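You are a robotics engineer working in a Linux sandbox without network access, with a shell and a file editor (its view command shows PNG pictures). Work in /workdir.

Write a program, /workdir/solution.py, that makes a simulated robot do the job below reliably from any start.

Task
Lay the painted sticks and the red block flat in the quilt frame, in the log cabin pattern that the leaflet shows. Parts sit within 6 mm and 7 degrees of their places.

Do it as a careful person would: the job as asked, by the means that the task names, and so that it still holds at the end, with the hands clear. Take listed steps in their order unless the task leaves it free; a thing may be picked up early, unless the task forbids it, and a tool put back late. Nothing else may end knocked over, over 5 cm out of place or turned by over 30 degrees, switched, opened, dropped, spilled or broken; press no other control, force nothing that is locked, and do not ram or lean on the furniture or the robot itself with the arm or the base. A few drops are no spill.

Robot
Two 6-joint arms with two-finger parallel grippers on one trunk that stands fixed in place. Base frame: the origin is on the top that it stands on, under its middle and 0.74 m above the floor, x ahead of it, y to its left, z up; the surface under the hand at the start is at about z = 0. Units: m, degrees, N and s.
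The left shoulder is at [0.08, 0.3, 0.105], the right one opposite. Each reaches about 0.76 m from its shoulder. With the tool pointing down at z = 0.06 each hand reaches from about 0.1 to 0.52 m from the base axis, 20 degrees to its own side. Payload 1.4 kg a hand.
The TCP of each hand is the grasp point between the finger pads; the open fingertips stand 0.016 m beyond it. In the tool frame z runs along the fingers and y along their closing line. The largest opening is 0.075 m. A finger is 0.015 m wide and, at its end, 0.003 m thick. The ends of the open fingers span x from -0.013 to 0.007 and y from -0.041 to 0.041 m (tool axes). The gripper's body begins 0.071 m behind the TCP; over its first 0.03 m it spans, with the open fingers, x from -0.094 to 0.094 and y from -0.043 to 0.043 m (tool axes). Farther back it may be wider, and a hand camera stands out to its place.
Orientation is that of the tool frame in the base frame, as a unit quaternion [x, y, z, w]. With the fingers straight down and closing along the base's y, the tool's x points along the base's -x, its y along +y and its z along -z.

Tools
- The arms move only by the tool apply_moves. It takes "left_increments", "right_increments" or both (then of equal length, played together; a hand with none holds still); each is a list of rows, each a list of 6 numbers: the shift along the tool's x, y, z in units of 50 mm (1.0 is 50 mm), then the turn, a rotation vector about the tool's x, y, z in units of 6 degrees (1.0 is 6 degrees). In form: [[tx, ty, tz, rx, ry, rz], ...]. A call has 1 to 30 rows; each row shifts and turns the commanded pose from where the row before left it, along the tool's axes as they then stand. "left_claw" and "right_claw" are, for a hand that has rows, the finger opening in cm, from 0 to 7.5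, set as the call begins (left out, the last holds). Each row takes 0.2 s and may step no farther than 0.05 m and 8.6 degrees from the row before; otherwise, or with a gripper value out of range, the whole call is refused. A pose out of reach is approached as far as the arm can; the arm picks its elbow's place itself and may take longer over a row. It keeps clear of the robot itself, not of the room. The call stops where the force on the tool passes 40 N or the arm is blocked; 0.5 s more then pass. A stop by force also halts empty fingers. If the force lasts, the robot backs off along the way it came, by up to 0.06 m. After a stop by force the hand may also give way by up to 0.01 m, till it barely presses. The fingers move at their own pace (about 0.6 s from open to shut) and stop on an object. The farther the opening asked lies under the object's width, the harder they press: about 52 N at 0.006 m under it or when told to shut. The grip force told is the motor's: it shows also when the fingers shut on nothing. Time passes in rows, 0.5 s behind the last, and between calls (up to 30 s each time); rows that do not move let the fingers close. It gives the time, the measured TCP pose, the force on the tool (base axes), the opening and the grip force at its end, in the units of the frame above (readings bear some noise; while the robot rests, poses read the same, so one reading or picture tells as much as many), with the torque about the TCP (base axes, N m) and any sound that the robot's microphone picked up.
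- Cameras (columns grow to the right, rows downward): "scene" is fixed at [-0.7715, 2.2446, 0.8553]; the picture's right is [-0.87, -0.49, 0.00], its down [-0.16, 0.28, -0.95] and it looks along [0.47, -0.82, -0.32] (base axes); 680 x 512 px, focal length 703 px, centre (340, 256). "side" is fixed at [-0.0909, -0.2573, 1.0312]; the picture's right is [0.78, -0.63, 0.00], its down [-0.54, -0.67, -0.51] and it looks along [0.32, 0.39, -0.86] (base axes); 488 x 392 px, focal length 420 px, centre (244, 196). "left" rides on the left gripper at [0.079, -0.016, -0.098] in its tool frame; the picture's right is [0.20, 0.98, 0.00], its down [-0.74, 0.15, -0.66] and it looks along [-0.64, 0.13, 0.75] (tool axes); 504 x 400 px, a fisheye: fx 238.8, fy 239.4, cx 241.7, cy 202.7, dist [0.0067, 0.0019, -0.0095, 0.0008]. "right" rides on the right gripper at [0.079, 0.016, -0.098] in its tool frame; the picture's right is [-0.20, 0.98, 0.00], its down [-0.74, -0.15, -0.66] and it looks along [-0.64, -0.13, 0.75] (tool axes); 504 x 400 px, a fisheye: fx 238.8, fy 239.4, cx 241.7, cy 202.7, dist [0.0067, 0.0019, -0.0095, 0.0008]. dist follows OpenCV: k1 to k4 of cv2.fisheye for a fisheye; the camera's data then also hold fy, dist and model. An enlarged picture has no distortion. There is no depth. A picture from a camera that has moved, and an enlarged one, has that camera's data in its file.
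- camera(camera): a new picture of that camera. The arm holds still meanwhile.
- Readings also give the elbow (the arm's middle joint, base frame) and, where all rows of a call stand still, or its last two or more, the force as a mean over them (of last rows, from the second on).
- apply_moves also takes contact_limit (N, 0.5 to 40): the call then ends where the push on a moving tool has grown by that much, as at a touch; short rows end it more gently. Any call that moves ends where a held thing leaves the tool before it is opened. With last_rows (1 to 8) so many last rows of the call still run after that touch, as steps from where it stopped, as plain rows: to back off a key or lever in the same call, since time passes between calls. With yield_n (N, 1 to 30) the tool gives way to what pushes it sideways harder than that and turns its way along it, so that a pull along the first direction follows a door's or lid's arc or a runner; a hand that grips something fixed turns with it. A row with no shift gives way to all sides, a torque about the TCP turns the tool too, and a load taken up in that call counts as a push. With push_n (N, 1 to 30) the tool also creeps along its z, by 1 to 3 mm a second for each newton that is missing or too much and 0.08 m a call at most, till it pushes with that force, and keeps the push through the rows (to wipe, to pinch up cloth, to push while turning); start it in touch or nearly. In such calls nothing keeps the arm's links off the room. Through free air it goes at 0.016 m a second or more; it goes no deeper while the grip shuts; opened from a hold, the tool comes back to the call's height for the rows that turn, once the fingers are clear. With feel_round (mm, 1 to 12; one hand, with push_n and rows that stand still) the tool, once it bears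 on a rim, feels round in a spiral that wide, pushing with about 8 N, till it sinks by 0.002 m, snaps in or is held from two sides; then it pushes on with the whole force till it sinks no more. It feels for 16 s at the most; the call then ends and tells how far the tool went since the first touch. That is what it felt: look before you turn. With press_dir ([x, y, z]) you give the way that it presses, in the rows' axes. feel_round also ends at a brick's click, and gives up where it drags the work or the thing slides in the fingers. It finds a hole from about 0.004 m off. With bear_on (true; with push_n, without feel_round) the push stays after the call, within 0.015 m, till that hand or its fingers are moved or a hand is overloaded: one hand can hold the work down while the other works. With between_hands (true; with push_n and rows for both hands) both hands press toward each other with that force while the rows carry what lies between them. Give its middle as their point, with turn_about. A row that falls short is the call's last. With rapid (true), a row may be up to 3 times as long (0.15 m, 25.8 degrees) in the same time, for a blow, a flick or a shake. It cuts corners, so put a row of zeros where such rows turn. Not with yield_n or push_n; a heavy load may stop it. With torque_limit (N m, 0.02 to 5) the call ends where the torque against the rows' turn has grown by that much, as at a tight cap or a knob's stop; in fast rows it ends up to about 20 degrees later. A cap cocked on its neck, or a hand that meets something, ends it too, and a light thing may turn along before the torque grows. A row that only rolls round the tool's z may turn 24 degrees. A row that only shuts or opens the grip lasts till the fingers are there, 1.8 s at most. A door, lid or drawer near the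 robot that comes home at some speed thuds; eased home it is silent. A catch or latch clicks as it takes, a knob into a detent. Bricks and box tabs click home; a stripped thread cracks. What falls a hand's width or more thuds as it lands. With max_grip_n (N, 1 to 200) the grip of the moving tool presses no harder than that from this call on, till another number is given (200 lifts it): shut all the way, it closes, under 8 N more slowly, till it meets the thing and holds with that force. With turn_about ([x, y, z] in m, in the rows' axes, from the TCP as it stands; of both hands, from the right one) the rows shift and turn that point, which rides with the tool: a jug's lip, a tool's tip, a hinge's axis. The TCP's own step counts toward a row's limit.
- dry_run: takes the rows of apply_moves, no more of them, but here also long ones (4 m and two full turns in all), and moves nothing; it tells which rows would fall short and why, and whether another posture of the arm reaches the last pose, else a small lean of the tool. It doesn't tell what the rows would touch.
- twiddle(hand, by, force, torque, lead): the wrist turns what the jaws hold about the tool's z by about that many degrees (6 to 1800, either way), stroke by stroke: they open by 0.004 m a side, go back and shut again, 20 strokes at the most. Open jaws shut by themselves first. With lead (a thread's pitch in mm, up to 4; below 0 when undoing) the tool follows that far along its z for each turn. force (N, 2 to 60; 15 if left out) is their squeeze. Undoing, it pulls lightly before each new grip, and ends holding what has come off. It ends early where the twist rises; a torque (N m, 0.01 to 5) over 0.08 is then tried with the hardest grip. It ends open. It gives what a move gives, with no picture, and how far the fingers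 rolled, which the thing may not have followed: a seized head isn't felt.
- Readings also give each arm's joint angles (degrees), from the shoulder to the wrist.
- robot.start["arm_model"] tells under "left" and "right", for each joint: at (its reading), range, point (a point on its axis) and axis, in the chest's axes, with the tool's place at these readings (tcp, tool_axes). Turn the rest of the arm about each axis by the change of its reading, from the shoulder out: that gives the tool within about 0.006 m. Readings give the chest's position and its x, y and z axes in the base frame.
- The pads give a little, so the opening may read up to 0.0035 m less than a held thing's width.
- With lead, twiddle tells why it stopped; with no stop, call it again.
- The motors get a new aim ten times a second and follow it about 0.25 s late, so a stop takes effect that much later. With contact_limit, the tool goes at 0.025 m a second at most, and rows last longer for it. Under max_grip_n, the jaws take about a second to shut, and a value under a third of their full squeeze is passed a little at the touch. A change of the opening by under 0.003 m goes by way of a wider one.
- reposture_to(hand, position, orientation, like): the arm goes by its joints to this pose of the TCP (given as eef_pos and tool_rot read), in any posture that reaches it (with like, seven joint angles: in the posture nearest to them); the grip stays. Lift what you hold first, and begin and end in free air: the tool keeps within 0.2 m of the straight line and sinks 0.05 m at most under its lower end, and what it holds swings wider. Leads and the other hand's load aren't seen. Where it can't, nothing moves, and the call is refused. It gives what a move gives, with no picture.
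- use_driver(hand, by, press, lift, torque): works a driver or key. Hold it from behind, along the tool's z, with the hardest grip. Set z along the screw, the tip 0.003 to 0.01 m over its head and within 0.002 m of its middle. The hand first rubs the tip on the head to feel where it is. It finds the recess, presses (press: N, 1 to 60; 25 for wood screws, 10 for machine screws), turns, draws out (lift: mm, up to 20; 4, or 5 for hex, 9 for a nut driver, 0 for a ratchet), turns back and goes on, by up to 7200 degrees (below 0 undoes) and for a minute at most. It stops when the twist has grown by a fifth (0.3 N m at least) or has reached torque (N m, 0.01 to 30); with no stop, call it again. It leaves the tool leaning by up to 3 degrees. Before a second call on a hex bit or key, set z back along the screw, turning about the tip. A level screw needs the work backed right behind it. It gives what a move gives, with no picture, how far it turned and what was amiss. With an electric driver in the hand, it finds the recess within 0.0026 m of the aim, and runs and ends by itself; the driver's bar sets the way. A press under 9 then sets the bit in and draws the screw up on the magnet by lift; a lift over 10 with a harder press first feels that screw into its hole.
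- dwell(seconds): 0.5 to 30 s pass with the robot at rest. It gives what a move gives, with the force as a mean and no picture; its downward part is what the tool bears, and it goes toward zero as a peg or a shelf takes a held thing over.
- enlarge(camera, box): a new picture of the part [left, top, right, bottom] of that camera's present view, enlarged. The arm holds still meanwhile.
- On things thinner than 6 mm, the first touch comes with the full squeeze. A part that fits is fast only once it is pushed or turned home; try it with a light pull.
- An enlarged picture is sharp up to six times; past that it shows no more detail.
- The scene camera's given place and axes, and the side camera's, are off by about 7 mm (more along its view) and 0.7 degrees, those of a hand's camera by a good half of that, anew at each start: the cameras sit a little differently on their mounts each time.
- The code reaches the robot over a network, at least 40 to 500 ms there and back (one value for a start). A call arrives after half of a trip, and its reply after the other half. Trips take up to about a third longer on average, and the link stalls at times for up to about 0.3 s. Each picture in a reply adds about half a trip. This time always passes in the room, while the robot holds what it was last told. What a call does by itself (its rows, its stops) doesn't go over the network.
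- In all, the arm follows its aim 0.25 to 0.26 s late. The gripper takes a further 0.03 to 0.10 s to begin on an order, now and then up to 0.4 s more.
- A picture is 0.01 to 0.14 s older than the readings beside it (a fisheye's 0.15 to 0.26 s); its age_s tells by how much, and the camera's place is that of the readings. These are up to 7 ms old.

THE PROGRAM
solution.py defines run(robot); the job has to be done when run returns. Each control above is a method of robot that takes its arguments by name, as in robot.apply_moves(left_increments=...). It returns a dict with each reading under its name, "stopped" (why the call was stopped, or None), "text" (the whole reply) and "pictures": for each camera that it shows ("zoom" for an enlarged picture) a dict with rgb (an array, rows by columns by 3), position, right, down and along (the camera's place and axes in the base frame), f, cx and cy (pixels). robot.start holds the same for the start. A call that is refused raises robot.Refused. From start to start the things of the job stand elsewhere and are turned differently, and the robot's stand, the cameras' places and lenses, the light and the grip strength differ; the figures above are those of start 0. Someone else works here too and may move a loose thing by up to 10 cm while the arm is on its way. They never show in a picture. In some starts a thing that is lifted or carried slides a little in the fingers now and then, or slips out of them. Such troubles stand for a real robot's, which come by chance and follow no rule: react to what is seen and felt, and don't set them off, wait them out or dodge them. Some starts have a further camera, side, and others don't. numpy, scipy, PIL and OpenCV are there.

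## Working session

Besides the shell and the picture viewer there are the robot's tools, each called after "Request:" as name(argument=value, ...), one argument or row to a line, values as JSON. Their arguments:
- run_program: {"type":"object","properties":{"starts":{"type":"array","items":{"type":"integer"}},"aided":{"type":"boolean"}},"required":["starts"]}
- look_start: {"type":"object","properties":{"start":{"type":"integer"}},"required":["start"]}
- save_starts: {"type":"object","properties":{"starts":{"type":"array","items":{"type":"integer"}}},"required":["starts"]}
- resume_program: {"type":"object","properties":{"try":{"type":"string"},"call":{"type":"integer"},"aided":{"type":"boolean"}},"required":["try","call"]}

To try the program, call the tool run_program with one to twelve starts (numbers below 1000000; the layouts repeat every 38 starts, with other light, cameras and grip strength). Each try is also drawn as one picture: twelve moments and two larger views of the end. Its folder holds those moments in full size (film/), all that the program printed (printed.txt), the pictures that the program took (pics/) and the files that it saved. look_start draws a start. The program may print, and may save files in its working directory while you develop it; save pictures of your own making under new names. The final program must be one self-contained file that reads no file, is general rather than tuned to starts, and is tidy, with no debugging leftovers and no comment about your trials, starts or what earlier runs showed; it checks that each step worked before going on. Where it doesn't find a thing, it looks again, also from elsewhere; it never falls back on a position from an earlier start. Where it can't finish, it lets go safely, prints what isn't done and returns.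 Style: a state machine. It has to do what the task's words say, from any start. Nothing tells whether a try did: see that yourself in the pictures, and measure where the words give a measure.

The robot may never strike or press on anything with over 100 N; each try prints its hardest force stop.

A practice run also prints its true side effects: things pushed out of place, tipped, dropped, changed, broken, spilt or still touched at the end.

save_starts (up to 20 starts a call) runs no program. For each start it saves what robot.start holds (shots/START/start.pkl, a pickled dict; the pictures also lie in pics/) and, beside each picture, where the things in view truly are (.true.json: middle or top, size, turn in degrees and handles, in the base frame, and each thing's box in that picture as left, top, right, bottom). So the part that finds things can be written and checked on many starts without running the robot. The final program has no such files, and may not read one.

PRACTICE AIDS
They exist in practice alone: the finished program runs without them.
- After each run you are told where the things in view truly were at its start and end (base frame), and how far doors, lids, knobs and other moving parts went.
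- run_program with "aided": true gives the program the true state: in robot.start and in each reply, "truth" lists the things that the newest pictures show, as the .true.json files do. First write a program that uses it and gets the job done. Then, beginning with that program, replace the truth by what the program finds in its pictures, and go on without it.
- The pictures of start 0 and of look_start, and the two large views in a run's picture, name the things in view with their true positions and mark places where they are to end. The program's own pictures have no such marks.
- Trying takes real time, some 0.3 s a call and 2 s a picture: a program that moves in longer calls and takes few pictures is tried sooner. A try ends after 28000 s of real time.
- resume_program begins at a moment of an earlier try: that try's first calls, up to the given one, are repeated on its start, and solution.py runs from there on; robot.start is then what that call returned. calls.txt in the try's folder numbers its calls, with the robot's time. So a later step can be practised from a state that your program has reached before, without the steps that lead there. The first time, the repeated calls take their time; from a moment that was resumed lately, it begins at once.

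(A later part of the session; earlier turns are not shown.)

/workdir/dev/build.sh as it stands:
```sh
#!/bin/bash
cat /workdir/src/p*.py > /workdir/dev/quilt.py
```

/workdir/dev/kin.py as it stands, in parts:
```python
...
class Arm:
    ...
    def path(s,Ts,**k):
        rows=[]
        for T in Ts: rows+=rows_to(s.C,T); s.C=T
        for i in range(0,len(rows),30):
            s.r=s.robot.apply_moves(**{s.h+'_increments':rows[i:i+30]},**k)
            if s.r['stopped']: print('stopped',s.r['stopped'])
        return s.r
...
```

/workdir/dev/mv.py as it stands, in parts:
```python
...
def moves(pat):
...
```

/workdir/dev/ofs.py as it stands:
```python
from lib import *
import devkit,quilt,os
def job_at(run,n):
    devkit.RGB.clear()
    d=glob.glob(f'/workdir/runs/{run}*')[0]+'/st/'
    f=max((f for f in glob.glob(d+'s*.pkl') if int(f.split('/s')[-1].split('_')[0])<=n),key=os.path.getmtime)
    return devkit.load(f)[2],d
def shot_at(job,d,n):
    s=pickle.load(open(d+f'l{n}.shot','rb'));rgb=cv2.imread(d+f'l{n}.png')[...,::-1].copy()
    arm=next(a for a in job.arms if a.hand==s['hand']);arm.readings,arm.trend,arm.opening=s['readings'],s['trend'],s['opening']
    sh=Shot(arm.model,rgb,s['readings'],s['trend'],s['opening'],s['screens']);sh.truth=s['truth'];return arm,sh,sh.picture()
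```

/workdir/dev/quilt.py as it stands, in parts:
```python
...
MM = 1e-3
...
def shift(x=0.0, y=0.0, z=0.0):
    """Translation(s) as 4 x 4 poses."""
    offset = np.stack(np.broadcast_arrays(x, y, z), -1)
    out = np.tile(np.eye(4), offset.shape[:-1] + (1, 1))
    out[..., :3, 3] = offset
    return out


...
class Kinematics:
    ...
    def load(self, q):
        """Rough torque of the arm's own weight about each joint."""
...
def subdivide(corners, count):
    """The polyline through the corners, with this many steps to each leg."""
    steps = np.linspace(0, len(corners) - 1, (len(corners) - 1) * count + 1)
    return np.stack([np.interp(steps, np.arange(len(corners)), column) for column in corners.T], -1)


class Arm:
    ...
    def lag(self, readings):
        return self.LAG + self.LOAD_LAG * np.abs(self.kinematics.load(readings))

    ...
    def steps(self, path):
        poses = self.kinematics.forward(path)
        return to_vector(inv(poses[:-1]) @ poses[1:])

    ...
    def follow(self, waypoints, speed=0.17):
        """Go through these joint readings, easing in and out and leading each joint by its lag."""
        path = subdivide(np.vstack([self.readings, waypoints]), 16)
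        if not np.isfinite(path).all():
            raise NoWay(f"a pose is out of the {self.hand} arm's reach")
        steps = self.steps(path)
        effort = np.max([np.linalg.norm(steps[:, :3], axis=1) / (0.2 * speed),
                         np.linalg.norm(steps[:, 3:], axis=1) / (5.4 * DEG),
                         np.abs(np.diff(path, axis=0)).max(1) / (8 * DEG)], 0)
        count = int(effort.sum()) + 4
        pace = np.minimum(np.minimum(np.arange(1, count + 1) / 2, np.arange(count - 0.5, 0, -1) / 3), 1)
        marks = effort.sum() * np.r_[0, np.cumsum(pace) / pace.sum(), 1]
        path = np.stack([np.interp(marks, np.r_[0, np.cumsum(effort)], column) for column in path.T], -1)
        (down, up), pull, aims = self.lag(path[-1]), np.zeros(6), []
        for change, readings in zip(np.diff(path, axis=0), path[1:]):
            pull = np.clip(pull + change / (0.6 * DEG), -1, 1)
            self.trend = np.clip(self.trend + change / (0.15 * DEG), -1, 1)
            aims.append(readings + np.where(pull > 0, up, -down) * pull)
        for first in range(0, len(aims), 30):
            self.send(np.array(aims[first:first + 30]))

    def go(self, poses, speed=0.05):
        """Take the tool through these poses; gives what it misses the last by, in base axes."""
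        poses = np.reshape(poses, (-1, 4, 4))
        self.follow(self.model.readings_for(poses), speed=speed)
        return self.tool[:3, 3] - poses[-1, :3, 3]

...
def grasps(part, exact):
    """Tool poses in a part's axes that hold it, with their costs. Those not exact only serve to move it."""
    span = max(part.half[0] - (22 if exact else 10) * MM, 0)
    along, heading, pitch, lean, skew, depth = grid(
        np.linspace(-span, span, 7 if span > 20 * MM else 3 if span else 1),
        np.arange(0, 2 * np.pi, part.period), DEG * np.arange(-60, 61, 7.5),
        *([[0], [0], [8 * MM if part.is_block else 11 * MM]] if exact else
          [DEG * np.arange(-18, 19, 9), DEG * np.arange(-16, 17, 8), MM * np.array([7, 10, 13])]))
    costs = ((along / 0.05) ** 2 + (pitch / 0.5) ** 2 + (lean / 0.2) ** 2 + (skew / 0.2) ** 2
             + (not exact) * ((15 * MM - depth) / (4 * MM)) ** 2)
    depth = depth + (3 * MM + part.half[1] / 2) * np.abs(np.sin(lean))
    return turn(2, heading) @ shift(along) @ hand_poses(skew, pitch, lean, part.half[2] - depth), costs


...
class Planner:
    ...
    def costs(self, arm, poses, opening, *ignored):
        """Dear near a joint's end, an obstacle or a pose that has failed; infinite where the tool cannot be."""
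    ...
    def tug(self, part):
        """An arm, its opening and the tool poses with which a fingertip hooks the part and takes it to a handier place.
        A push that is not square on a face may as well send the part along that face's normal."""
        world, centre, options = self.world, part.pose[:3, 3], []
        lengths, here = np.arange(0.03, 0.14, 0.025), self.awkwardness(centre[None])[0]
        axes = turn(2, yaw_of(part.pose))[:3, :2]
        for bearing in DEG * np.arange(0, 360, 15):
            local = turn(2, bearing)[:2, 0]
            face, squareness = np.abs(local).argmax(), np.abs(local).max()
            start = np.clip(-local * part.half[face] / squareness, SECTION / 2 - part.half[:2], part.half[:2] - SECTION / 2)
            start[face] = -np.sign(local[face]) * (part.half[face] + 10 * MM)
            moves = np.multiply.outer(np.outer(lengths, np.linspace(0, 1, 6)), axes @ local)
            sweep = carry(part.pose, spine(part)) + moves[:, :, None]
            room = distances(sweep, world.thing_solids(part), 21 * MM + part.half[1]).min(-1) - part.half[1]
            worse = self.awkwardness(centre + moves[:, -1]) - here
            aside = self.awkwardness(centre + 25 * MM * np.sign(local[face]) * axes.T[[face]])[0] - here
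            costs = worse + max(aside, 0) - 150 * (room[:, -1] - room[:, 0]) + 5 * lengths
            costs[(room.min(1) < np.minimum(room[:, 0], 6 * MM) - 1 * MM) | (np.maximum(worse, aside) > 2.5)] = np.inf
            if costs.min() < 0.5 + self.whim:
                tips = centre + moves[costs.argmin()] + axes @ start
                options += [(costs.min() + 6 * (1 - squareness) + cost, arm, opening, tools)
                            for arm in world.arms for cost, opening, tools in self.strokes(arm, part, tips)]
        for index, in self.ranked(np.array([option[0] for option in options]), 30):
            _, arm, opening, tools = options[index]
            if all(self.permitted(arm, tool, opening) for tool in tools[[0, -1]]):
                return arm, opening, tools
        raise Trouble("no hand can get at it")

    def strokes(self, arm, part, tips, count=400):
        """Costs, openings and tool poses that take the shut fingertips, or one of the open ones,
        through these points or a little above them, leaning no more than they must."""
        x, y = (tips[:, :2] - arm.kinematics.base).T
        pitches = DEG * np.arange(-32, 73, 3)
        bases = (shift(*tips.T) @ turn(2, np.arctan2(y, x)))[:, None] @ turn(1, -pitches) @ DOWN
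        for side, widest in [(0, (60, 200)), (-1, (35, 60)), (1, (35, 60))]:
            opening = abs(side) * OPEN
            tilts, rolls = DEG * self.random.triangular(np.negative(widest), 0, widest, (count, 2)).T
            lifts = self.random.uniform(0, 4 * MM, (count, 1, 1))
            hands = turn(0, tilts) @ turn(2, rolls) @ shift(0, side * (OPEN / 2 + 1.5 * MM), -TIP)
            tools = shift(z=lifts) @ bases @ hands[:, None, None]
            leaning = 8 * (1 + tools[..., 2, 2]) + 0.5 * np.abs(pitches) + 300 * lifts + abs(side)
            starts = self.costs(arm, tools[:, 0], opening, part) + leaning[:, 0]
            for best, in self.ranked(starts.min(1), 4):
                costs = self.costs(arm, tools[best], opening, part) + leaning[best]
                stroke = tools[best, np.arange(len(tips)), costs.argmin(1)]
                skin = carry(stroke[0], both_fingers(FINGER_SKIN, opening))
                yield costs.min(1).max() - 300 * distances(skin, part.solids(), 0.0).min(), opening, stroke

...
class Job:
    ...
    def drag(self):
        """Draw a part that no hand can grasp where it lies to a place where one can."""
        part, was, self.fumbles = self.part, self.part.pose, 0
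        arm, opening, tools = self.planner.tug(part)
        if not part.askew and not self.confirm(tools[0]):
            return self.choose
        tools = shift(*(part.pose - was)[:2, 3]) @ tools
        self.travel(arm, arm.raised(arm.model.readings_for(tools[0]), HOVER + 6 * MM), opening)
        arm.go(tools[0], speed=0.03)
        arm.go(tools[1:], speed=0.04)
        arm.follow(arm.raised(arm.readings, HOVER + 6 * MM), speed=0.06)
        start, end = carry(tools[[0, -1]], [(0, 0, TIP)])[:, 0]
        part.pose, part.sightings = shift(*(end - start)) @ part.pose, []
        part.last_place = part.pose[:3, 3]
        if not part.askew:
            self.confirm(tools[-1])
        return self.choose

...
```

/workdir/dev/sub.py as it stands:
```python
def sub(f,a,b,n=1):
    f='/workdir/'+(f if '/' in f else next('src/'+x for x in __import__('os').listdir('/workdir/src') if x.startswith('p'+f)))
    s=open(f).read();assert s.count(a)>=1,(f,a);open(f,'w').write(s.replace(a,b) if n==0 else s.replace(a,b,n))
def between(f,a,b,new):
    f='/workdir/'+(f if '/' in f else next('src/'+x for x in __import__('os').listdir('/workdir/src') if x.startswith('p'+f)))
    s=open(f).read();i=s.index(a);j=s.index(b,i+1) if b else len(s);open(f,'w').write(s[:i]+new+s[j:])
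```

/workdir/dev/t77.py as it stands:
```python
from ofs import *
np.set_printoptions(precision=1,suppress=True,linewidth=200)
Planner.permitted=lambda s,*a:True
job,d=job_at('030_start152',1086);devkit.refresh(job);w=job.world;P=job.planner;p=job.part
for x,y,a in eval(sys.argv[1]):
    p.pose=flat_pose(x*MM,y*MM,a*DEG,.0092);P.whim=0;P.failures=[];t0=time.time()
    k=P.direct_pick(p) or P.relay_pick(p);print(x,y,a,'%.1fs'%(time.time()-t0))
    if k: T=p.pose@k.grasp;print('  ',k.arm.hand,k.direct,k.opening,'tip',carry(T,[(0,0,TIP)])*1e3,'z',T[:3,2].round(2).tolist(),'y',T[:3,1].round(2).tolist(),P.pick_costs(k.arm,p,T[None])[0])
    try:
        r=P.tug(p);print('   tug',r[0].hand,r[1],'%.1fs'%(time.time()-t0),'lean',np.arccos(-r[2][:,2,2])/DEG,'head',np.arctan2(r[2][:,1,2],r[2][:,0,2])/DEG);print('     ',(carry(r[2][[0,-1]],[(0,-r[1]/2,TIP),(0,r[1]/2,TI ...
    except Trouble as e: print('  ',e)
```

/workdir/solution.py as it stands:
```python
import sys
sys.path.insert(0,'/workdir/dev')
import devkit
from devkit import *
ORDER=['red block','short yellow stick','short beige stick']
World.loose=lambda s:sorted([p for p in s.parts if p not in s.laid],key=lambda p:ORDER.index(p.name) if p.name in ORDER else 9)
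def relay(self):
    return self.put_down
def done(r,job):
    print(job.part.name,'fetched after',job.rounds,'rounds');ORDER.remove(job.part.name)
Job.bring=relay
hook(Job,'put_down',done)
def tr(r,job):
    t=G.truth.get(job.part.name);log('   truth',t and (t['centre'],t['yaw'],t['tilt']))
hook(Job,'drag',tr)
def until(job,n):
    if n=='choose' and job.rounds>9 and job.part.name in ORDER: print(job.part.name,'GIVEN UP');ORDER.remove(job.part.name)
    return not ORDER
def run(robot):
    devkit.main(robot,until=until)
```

```bash
cd /workdir; grep -h "drag miss" runs/035_start*/log.txt | sed -E 's/ +/ /g; s/F.*//' | paste - - | head -40; cd dev; cat > t81.py <<'E'
from ofs import *
np.set_printoptions(precision=1,suppress=True,linewidth=200)
f=open('/workdir/runs/035_start114/moves.pkl','rb');M=[]
try:
    while 1: M.append(pickle.load(f))
except EOFError: pass
job,d=job_at('035_start114',171);arm=job.arms[0]
for m in M:
    if 171<=m['n']<=177:
        print(m['n'],m['kind'],m['who'],'q0',m['q0']/DEG,'a0',m['a0']/DEG,'q',m['q']/DEG,'a',m['a']/DEG)
        if m['aims'] is not None:
            s=arm.steps(np.vstack([m['a0'],m['aims']]));print('   ',len(s),np.linalg.norm(s[:,3:],axis=1)/DEG,np.linalg.norm(s[:,:3],axis=1)[:5]/MM)
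E
python t81.py
```

```text
 go 197 drag miss [1.5 0.6 2.6] 	 go 198 drag miss [-0.3 -0.7 -0.1] 
 go 256 drag miss [2.4 0.6 4.9] 	 go 257 drag miss [2.1 2.8 6.9] 
 go 280 drag miss [-1.8 2.6 3.2] 	 go 281 drag miss [-0.5 0.4 1.6] 
 go 297 drag miss [-1.4 3.5 0.2] 	 go 298 drag miss [-0.7 0.5 2.3] 
 go 314 drag miss [-1.4 2.9 2.8] 	 go 315 drag miss [1.7 2.7 7.1] 
 go 331 drag miss [-0.7 1.9 0.2] 	 go 332 drag miss [1. 3. 4.5] 
 go 373 drag miss [ 2.5 -1.7 2.9] 	 go 374 drag miss [2. 0.5 6.5] 
 go 133 drag miss [0.2 3.7 3.9] 	 go 134 drag miss [1.9 0. 4.6] 
 go 148 drag miss [-0.4 2.8 4.1] 	 go 149 drag miss [-0.5 -1.3 1.7] 
 go 191 drag miss [-1.1 2.6 1.9] 	 go 192 drag miss [1.4 4. 6.8] 
 go 208 drag miss [-0.8 1.7 2.1] 	 go 209 drag miss [-0.4 0.8 4. ] 
 go 225 drag miss [-1.5 2.8 2.6] 	 go 226 drag miss [-0.3 2.4 2.3] 
 go 242 drag miss [-2.4 3.4 2.3] 	 go 243 drag miss [-0.4 3.4 4.1] 
 go 259 drag miss [-1.4 2.8 -0.7] 	 go 260 drag miss [-1.2 1. -3.1] 
 go 304 drag miss [-0.7 1.9 2.7] 	 go 305 drag miss [2.9 3.7 3.5] 
 go 347 drag miss [-0.2 1.3 4.6] 	 go 348 drag miss [3.8 3.8 7.2] 
 go 138 drag miss [0.8 2.6 0.1] 	 go 139 drag miss [ 0.2 -2. -1.8] 
 go 181 drag miss [0.3 0.3 3.1] 	 go 182 drag miss [0.6 2.1 4.6] 
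 go 198 drag miss [-2.3 3.1 2.2] 	 go 199 drag miss [0.4 2.5 4.6] 
 go 215 drag miss [-1.6 3.7 4.1] 	 go 216 drag miss [0.7 5.5 5.4] 
 go 232 drag miss [-0.5 3.5 2.8] 	 go 233 drag miss [-0.1 3.9 3.5] 
 go 249 drag miss [-0.4 4.2 2.6] 	 go 250 drag miss [-0.9 2.7 5.2] 
 go 266 drag miss [-1.4 3.8 3.2] 	 go 267 drag miss [0.9 2.3 3.5] 
 go 283 drag miss [0.3 1.1 0.2] 	 go 284 drag miss [2.5 5. 4.9] 
 go 348 drag miss [-2.1 2. 2.5] 	 go 349 drag miss [ 1. -0. 3.7] 
 go 367 drag miss [-0.4 4.5 3.9] 	 go 368 drag miss [ 1.3 -3.5 0.8] 
 go 393 drag miss [-1. 3.2 5.3] 	 go 394 drag miss [ 1.1 -0.8 -0.1] 
 go 410 drag miss [-0.2 2.7 3.1] 	 go 411 drag miss [ 1.8 -1.5 0.5] 
 go 436 drag miss [-2.5 3.1 0.7] 	 go 437 drag miss [1.6 1.4 0.5] 
 go 165 drag miss [-0.9 3.8 3.7] 	 go 166 drag miss [3.2 4. 7.2] 
 go 179 drag miss [1.5 3.2 3.5] 	 go 180 drag miss [ 0.3 -1.6 -0.2] 
 go 233 drag miss [-1.6 4. 2.1] 	 go 234 drag miss [1.3 3.5 4.7] 
 go 250 drag miss [-1. 3.4 2.4] 	 go 251 drag miss [-0.5 2.5 2.7] 
 go 267 drag miss [-0.9 3.3 2. ] 	 go 268 drag miss [1. 3.8 6.6] 
 go 285 drag miss [-0.8 1.6 -0.4] 	 go 286 drag miss [1.5 3.9 4.2] 
 go 327 drag miss [-1.2 1.8 0.4] 	 go 328 drag miss [2.3 0.8 3.9] 
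 go 350 drag miss [0.8 1.3 4.8] 	 go 351 drag miss [ 4. -0.1 7.3] 
 go 371 drag miss [ 2.2 -2.3 0.9] 	 go 372 drag miss [ 1.1 -1.8 -0.7] 
 go 388 drag miss [ 2. -2.1 -1. ] 	 go 389 drag miss [4.1 0. 1.5] 
 go 406 drag miss [-1.3 3.4 3.9] 	 go 407 drag miss [ 0.9 -2.8 -0.4] 
171 anchor ['main', 'run', 'g', 'recover', 'g'] q0 [  34.3   69.4   17.1   61.8   27.2 -108.9] a0 [  34.3   68.2   17.6   61.6   27.2 -108.9] q [  34.3   69.3   17.3   61.8   27.2 -108.9] a [  34.3   69.4   17.1   61.8   27.2 -108.9]
172 send ['<genexpr>', 'permitted', 'ready_fingers', 'g', 'set_fingers'] q0 [  34.3   69.3   17.3   61.8   27.2 -108.9] a0 [  34.3   69.4   17.1   61.8   27.2 -108.9] q [  34.3   69.4   16.8   62.2   27.2 -108.9] a [  34.3   69.4   17.1   61.8   27.2 -108.9]
    2 [0. 0.] [0. 0.]
176 send ['confirm', '<genexpr>', 'looks_at', 'travel', 'follow'] q0 [  34.3   69.4   16.8   62.2   27.2 -108.9] a0 [  34.3   69.4   17.1   61.8   27.2 -108.9] q [28.6 53.3 23.2 50.4  5.  24. ] a [28.4 52.5 22.9 50.2  4.6 24.2]
    30 [2.6 3.  5.6 5.2 5.1 5.1 5.1 5.1 5.1 5.1 5.1 5.1 5.1 5.1 5.1 5.1 5.1 5.1 5.1 5.1 5.1 5.1 5.1 5.1 5.1 5.1 5.1 5.1 5.1 5.1] [30.1 31.7  1.8  2.8  2.8]
176 send ['confirm', '<genexpr>', 'looks_at', 'travel', 'follow'] q0 [28.6 53.3 23.2 50.4  5.  24. ] a0 [28.4 52.5 22.9 50.2  4.6 24.2] q [28.6 53.3 23.2 50.4  5.  24. ] a [28.4 52.5 22.9 50.2  4.6 24.2]
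    4 [4.6 1.5 0.5 0. ] [50.6 16.1  5.4  0. ]
177 anchor ['main', 'run', 'g', 'recover', 'g'] q0 [28.6 53.3 23.2 50.4  5.  24. ] a0 [28.4 52.5 22.9 50.2  4.6 24.2] q [28.6 53.3 23.3 50.4  5.  23.9] a [28.6 53.3 23.2 50.4  5.  24. ]
```

```bash
cd /workdir/dev; cat > e10.py <<'E'
from sub import *
sub('80','''    depth = depth + (3 * MM + part.half[1] / 2) * np.abs(np.sin(lean))''','''    depth = depth + (3 * MM + part.half[1]) * np.abs(np.sin(lean))''')
sub('80','''            start[face] = -np.sign(local[face]) * (part.half[face] + 10 * MM)
''','''            start[face] = -np.sign(local[face]) * part.half[face]
            start -= local * 10 * MM / squareness
''')
sub('80','''        """Costs, openings and tool poses that take the shut fingertips, or one of the open ones,
        through these points or a little above them, leaning no more than they must."""''','''        """Costs, openings and tool poses that take the shut fingertips, or one of the open ones,
        through these points, leaning no more than they must."""''')
sub('80','''            lifts = self.random.uniform(0, 4 * MM, (count, 1, 1))
''','')
sub('80','''            tools = shift(z=lifts) @ bases @ hands[:, None, None]
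            leaning = 8 * (1 + tools[..., 2, 2]) + 0.5 * np.abs(pitches) + 300 * lifts + abs(side)
''','''            tools = bases @ hands[:, None, None]
            leaning = 8 * (1 + tools[..., 2, 2]) + 0.5 * np.abs(pitches) + abs(side)
''')
sub('80','''tips = centre + moves[costs.argmin()] + axes @ start''','''tips = centre + moves[costs.argmin()] + axes @ start + (0, 0, 2 * MM)''')
sub('90','''        arm.go(tools[1:], speed=0.04)
''','''        # Aim lower than the table, or the soft arm rides up over the part.
        arm.go(shift(z=-9 * MM) @ tools, speed=0.04)
''')
sub('60','''        (down, up), pull, aims = self.lag(path[-1]), np.zeros(6), []
''','''        (down, up), pull, aims = self.lag(path[-1]), np.zeros(6), [self.aim]
''')
sub('60','''            aims.append(readings + np.where(pull > 0, up, -down) * pull)
        for first in range(0, len(aims), 30):
''','''            leg = np.array([aims[-1], readings + np.where(pull > 0, up, -down) * pull])
            aims += list(subdivide(leg, 1 + (np.linalg.norm(self.steps(leg)[0, :3]) > 48 * MM))[1:])
        for first in range(1, len(aims), 30):
''')
E
python e10.py && ./build.sh; python t77.py "[(662,561,47),(656,556,48),(672,571,29),(686,562,39),(683,656,49)]"; grep -n "def subdivide" -A5 quilt.py
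```

```text
662 561 47 0.3s
   tug left 0.075 13.1s lean [49.4 46.4 46.4 43.5 43.5 40.5] head [11.9 13.5 15.6 17.3 19.5 21.2]
       [682.2 543.5  11.4 674.  617.6  19.9] [586.8 632.1  11.3 565.8 703.9  16.7]
656 556 48 0.2s
   tug left 0.0 12.6s lean [56.7 54.2 51.8 49.3 47.  47. ] head [-11.8 -10.9 -10.1  -9.3  -8.7  -6.4]
       [676.7 537.4  11.2 676.7 537.4  11.2] [580.1 624.4  11.2 580.1 624.4  11.2]
672 571 29 0.2s
   tug left 0.075 13.4s lean [52.  49.  46.  43.1 40.1 37.1] head [18.6 20.2 21.9 23.7 25.5 27.3]
       [698.  555.3  11.4 680.  627.7  19.1] [586.4 622.2  11.3 557.9 691.4  16.2]
686 562 39 0.2s
   no hand can get at it
683 656 49 0.1s
   tug left 0.0 8.8s lean [58.3 52.4 43.6 37.7 31.9 29. ] head [20.1 19.8 18.7 17.6 16.  15.1]
       [712.4 667.3  11.2 712.4 667.3  11.2] [589.5 625.   11.2 589.5 625.   11.2]
760:def subdivide(corners, count):
761-    """The polyline through the corners, with this many steps to each leg."""
762-    steps = np.linspace(0, len(corners) - 1, (len(corners) - 1) * count + 1)
763-    return np.stack([np.interp(steps, np.arange(len(corners)), column) for column in corners.T], -1)
764-
765-
```

Request:
run_program(
  starts=[114,152,76,38],
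  aided=true,
)

```text
start 114: the program ran to its end; ended at 549 s after 305 calls; force stops 0; side effects: none; picture: runs/036_start114/film.png
truly, at the start (base frame, m): quilt frame middle [0.278, 0.299, 0.01], turned 15.0 degrees; red block middle [0.662, 0.561, 0.009], turned -133.0 degrees; short yellow stick middle [0.645, 0.752, 0.009], turned 139.0 degrees; long yellow stick middle [0.462, 0.353, 0.009], turned 122.0 degrees; short teal stick middle [0.152, -0.077, 0.009], turned 176.0 degrees; long teal stick middle [0.494, 0.282, 0.009], turned 160.0 degrees; short pink stick middle [0.281, 0.514, 0.014], turned 106.0 degrees; long pink stick middle [0.114, 0.531, 0.009], turned 40.0 degrees; short purple stick middle [0.239, -0.082, 0.014], turned 33.0 degrees; long purple stick middle [0.367, -0.149, 0.009], turned -176.0 degrees; short beige stick middle [0.507, 0.845, 0.009], turned -14.0 degrees; long beige stick middle [0.441, 0.529, 0.014], turned -33.0 degrees; short blue stick middle [0.122, 0.043, 0.009], turned -106.0 degrees; long blue stick middle [0.41, -0.07, 0.014], turned 0.0 degrees; short white stick middle [0.29, 0.685, 0.014], turned 0.0 degrees; long white stick middle [0.277, 0.619, 0.014], turned 175.0 degrees
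truly, at the end (base frame, m): quilt frame middle [0.278, 0.299, 0.01], turned 15.0 degrees; red block middle [0.281, 0.253, 0.02], turned -149.0 degrees; short yellow stick middle [0.301, 0.332, 0.02], turned 122.0 degrees; long yellow stick middle [0.462, 0.353, 0.009], turned 122.0 degrees; short teal stick middle [0.152, -0.077, 0.009], turned 176.0 degrees; long teal stick middle [0.494, 0.282, 0.009], turned 160.0 degrees; short pink stick middle [0.281, 0.514, 0.014], turned 106.0 degrees; long pink stick middle [0.114, 0.531, 0.009], turned 40.0 degrees; short purple stick middle [0.239, -0.082, 0.014], turned 33.0 degrees; long purple stick middle [0.367, -0.149, 0.009], turned -176.0 degrees; short beige stick middle [0.098, 0.59, 0.009], turned 15.0 degrees; long beige stick middle [0.441, 0.529, 0.014], turned -33.0 degrees; short blue stick middle [0.122, 0.043, 0.009], turned -106.0 degrees; long blue stick middle [0.41, -0.07, 0.014], turned 0.0 degrees; short white stick middle [0.29, 0.685, 0.014], turned 0.0 degrees; long white stick middle [0.277, 0.619, 0.014], turned 175.0 degrees
red block: the fingers shut to 0 mm, which is not its width
red block fetched after 5 rounds
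short yellow stick fetched after 2 rounds
short beige stick fetched after 2 rounds

start 152: the program ran to its end; ended at 437 s after 247 calls; force stops 0; side effects: none; picture: runs/036_start152/film.png
truly, at the start (base frame, m): quilt frame middle [0.278, 0.299, 0.01], turned 15.0 degrees; red block middle [0.662, 0.561, 0.009], turned -133.0 degrees; short yellow stick middle [0.645, 0.752, 0.009], turned 139.0 degrees; long yellow stick middle [0.462, 0.353, 0.009], turned 122.0 degrees; short teal stick middle [0.152, -0.077, 0.009], turned 176.0 degrees; long teal stick middle [0.494, 0.282, 0.009], turned 160.0 degrees; short pink stick middle [0.281, 0.514, 0.014], turned 106.0 degrees; long pink stick middle [0.114, 0.531, 0.009], turned 40.0 degrees; short purple stick middle [0.239, -0.082, 0.014], turned 33.0 degrees; long purple stick middle [0.367, -0.149, 0.009], turned -176.0 degrees; short beige stick middle [0.507, 0.845, 0.009], turned -14.0 degrees; long beige stick middle [0.441, 0.529, 0.014], turned -33.0 degrees; short blue stick middle [0.122, 0.043, 0.009], turned -106.0 degrees; long blue stick middle [0.41, -0.07, 0.014], turned 0.0 degrees; short white stick middle [0.29, 0.685, 0.014], turned 0.0 degrees; long white stick middle [0.277, 0.619, 0.014], turned 175.0 degrees
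truly, at the end (base frame, m): quilt frame middle [0.278, 0.299, 0.01], turned 15.0 degrees; red block middle [0.302, 0.288, 0.02], turned 120.0 degrees; short yellow stick middle [0.321, 0.35, 0.02], turned 120.0 degrees; long yellow stick middle [0.462, 0.353, 0.009], turned 122.0 degrees; short teal stick middle [0.152, -0.077, 0.009], turned 176.0 degrees; long teal stick middle [0.494, 0.282, 0.009], turned 160.0 degrees; short pink stick middle [0.281, 0.514, 0.014], turned 106.0 degrees; long pink stick middle [0.114, 0.531, 0.009], turned 40.0 degrees; short purple stick middle [0.239, -0.082, 0.014], turned 33.0 degrees; long purple stick middle [0.367, -0.149, 0.009], turned -176.0 degrees; short beige stick middle [0.422, 0.193, 0.009], turned 16.0 degrees; long beige stick middle [0.441, 0.529, 0.014], turned -33.0 degrees; short blue stick middle [0.122, 0.043, 0.009], turned -106.0 degrees; long blue stick middle [0.41, -0.07, 0.014], turned 0.0 degrees; short white stick middle [0.29, 0.685, 0.014], turned 0.0 degrees; long white stick middle [0.277, 0.619, 0.014], turned 175.0 degrees
red block fetched after 2 rounds
short yellow stick fetched after 2 rounds
short beige stick fetched after 2 rounds

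start 76: the program ran to its end; ended at 441 s after 252 calls; force stops 0; side effects: none; picture: runs/036_start76/film.png
truly, at the start (base frame, m): quilt frame middle [0.278, 0.299, 0.01], turned 15.0 degrees; red block middle [0.662, 0.561, 0.009], turned -133.0 degrees; short yellow stick middle [0.645, 0.752, 0.009], turned 139.0 degrees; long yellow stick middle [0.462, 0.353, 0.009], turned 122.0 degrees; short teal stick middle [0.152, -0.077, 0.009], turned 176.0 degrees; long teal stick middle [0.494, 0.282, 0.009], turned 160.0 degrees; short pink stick middle [0.281, 0.514, 0.014], turned 106.0 degrees; long pink stick middle [0.114, 0.531, 0.009], turned 40.0 degrees; short purple stick middle [0.239, -0.082, 0.014], turned 33.0 degrees; long purple stick middle [0.367, -0.149, 0.009], turned -176.0 degrees; short beige stick middle [0.507, 0.845, 0.009], turned -14.0 degrees; long beige stick middle [0.441, 0.529, 0.014], turned -33.0 degrees; short blue stick middle [0.122, 0.043, 0.009], turned -106.0 degrees; long blue stick middle [0.41, -0.07, 0.014], turned 0.0 degrees; short white stick middle [0.29, 0.685, 0.014], turned 0.0 degrees; long white stick middle [0.277, 0.619, 0.014], turned 175.0 degrees
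truly, at the end (base frame, m): quilt frame middle [0.278, 0.299, 0.01], turned 15.0 degrees; red block middle [0.299, 0.312, 0.02], turned -120.0 degrees; short yellow stick middle [0.328, 0.255, 0.02], turned -150.0 degrees; long yellow stick middle [0.462, 0.353, 0.009], turned 122.0 degrees; short teal stick middle [0.152, -0.077, 0.009], turned 176.0 degrees; long teal stick middle [0.494, 0.282, 0.009], turned 160.0 degrees; short pink stick middle [0.281, 0.514, 0.014], turned 106.0 degrees; long pink stick middle [0.114, 0.531, 0.009], turned 40.0 degrees; short purple stick middle [0.239, -0.082, 0.014], turned 33.0 degrees; long purple stick middle [0.367, -0.149, 0.009], turned -176.0 degrees; short beige stick middle [0.1, 0.591, 0.009], turned 15.0 degrees; long beige stick middle [0.441, 0.529, 0.014], turned -33.0 degrees; short blue stick middle [0.122, 0.043, 0.009], turned -106.0 degrees; long blue stick middle [0.41, -0.07, 0.014], turned 0.0 degrees; short white stick middle [0.29, 0.685, 0.014], turned 0.0 degrees; long white stick middle [0.277, 0.619, 0.014], turned 175.0 degrees
red block fetched after 2 rounds
short yellow stick fetched after 2 rounds
short beige stick fetched after 2 rounds

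start 38: the program ran to its end; ended at 443 s after 248 calls; force stops 0; side effects: none; picture: runs/036_start38/film.png
truly, at the start (base frame, m): quilt frame middle [0.278, 0.299, 0.01], turned 15.0 degrees; red block middle [0.662, 0.561, 0.009], turned -133.0 degrees; short yellow stick middle [0.645, 0.752, 0.009], turned 139.0 degrees; long yellow stick middle [0.462, 0.353, 0.009], turned 122.0 degrees; short teal stick middle [0.152, -0.077, 0.009], turned 176.0 degrees; long teal stick middle [0.494, 0.282, 0.009], turned 160.0 degrees; short pink stick middle [0.281, 0.514, 0.014], turned 106.0 degrees; long pink stick middle [0.114, 0.531, 0.009], turned 40.0 degrees; short purple stick middle [0.239, -0.082, 0.014], turned 33.0 degrees; long purple stick middle [0.367, -0.149, 0.009], turned -176.0 degrees; short beige stick middle [0.507, 0.845, 0.009], turned -14.0 degrees; long beige stick middle [0.441, 0.529, 0.014], turned -33.0 degrees; short blue stick middle [0.122, 0.043, 0.009], turned -106.0 degrees; long blue stick middle [0.41, -0.07, 0.014], turned 0.0 degrees; short white stick middle [0.29, 0.685, 0.014], turned 0.0 degrees; long white stick middle [0.277, 0.619, 0.014], turned 175.0 degrees
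truly, at the end (base frame, m): quilt frame middle [0.278, 0.299, 0.01], turned 15.0 degrees; red block middle [0.299, 0.313, 0.02], turned -120.0 degrees; short yellow stick middle [0.418, 0.336, 0.009], turned -81.0 degrees; long yellow stick middle [0.462, 0.353, 0.009], turned 122.0 degrees; short teal stick middle [0.152, -0.077, 0.009], turned 176.0 degrees; long teal stick middle [0.494, 0.282, 0.009], turned 160.0 degrees; short pink stick middle [0.281, 0.514, 0.014], turned 106.0 degrees; long pink stick middle [0.114, 0.531, 0.009], turned 40.0 degrees; short purple stick middle [0.239, -0.082, 0.014], turned 33.0 degrees; long purple stick middle [0.367, -0.149, 0.009], turned -176.0 degrees; short beige stick middle [0.101, 0.591, 0.009], turned 15.0 degrees; long beige stick middle [0.441, 0.529, 0.014], turned -33.0 degrees; short blue stick middle [0.122, 0.043, 0.009], turned -106.0 degrees; long blue stick middle [0.41, -0.07, 0.014], turned 0.0 degrees; short white stick middle [0.29, 0.685, 0.014], turned 0.0 degrees; long white stick middle [0.277, 0.619, 0.014], turned 175.0 degrees
red block fetched after 2 rounds
short yellow stick fetched after 2 rounds
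short beige stick fetched after 2 rounds
```

```bash
cd /workdir; rm -rf src_036; cp -r src src_036; cp dev/sol_dev.py solution.py; cat solution.py
df -h /workdir | tail -1; du -sh runs
```

```text
import sys
sys.path.insert(0,'/workdir/dev')
import devkit
def run(robot):
    devkit.main(robot,until=lambda job,n:job.troubles>16 or job.rounds>14)
/dev/vda        252G   16G   66G  20% /
15G	runs
```

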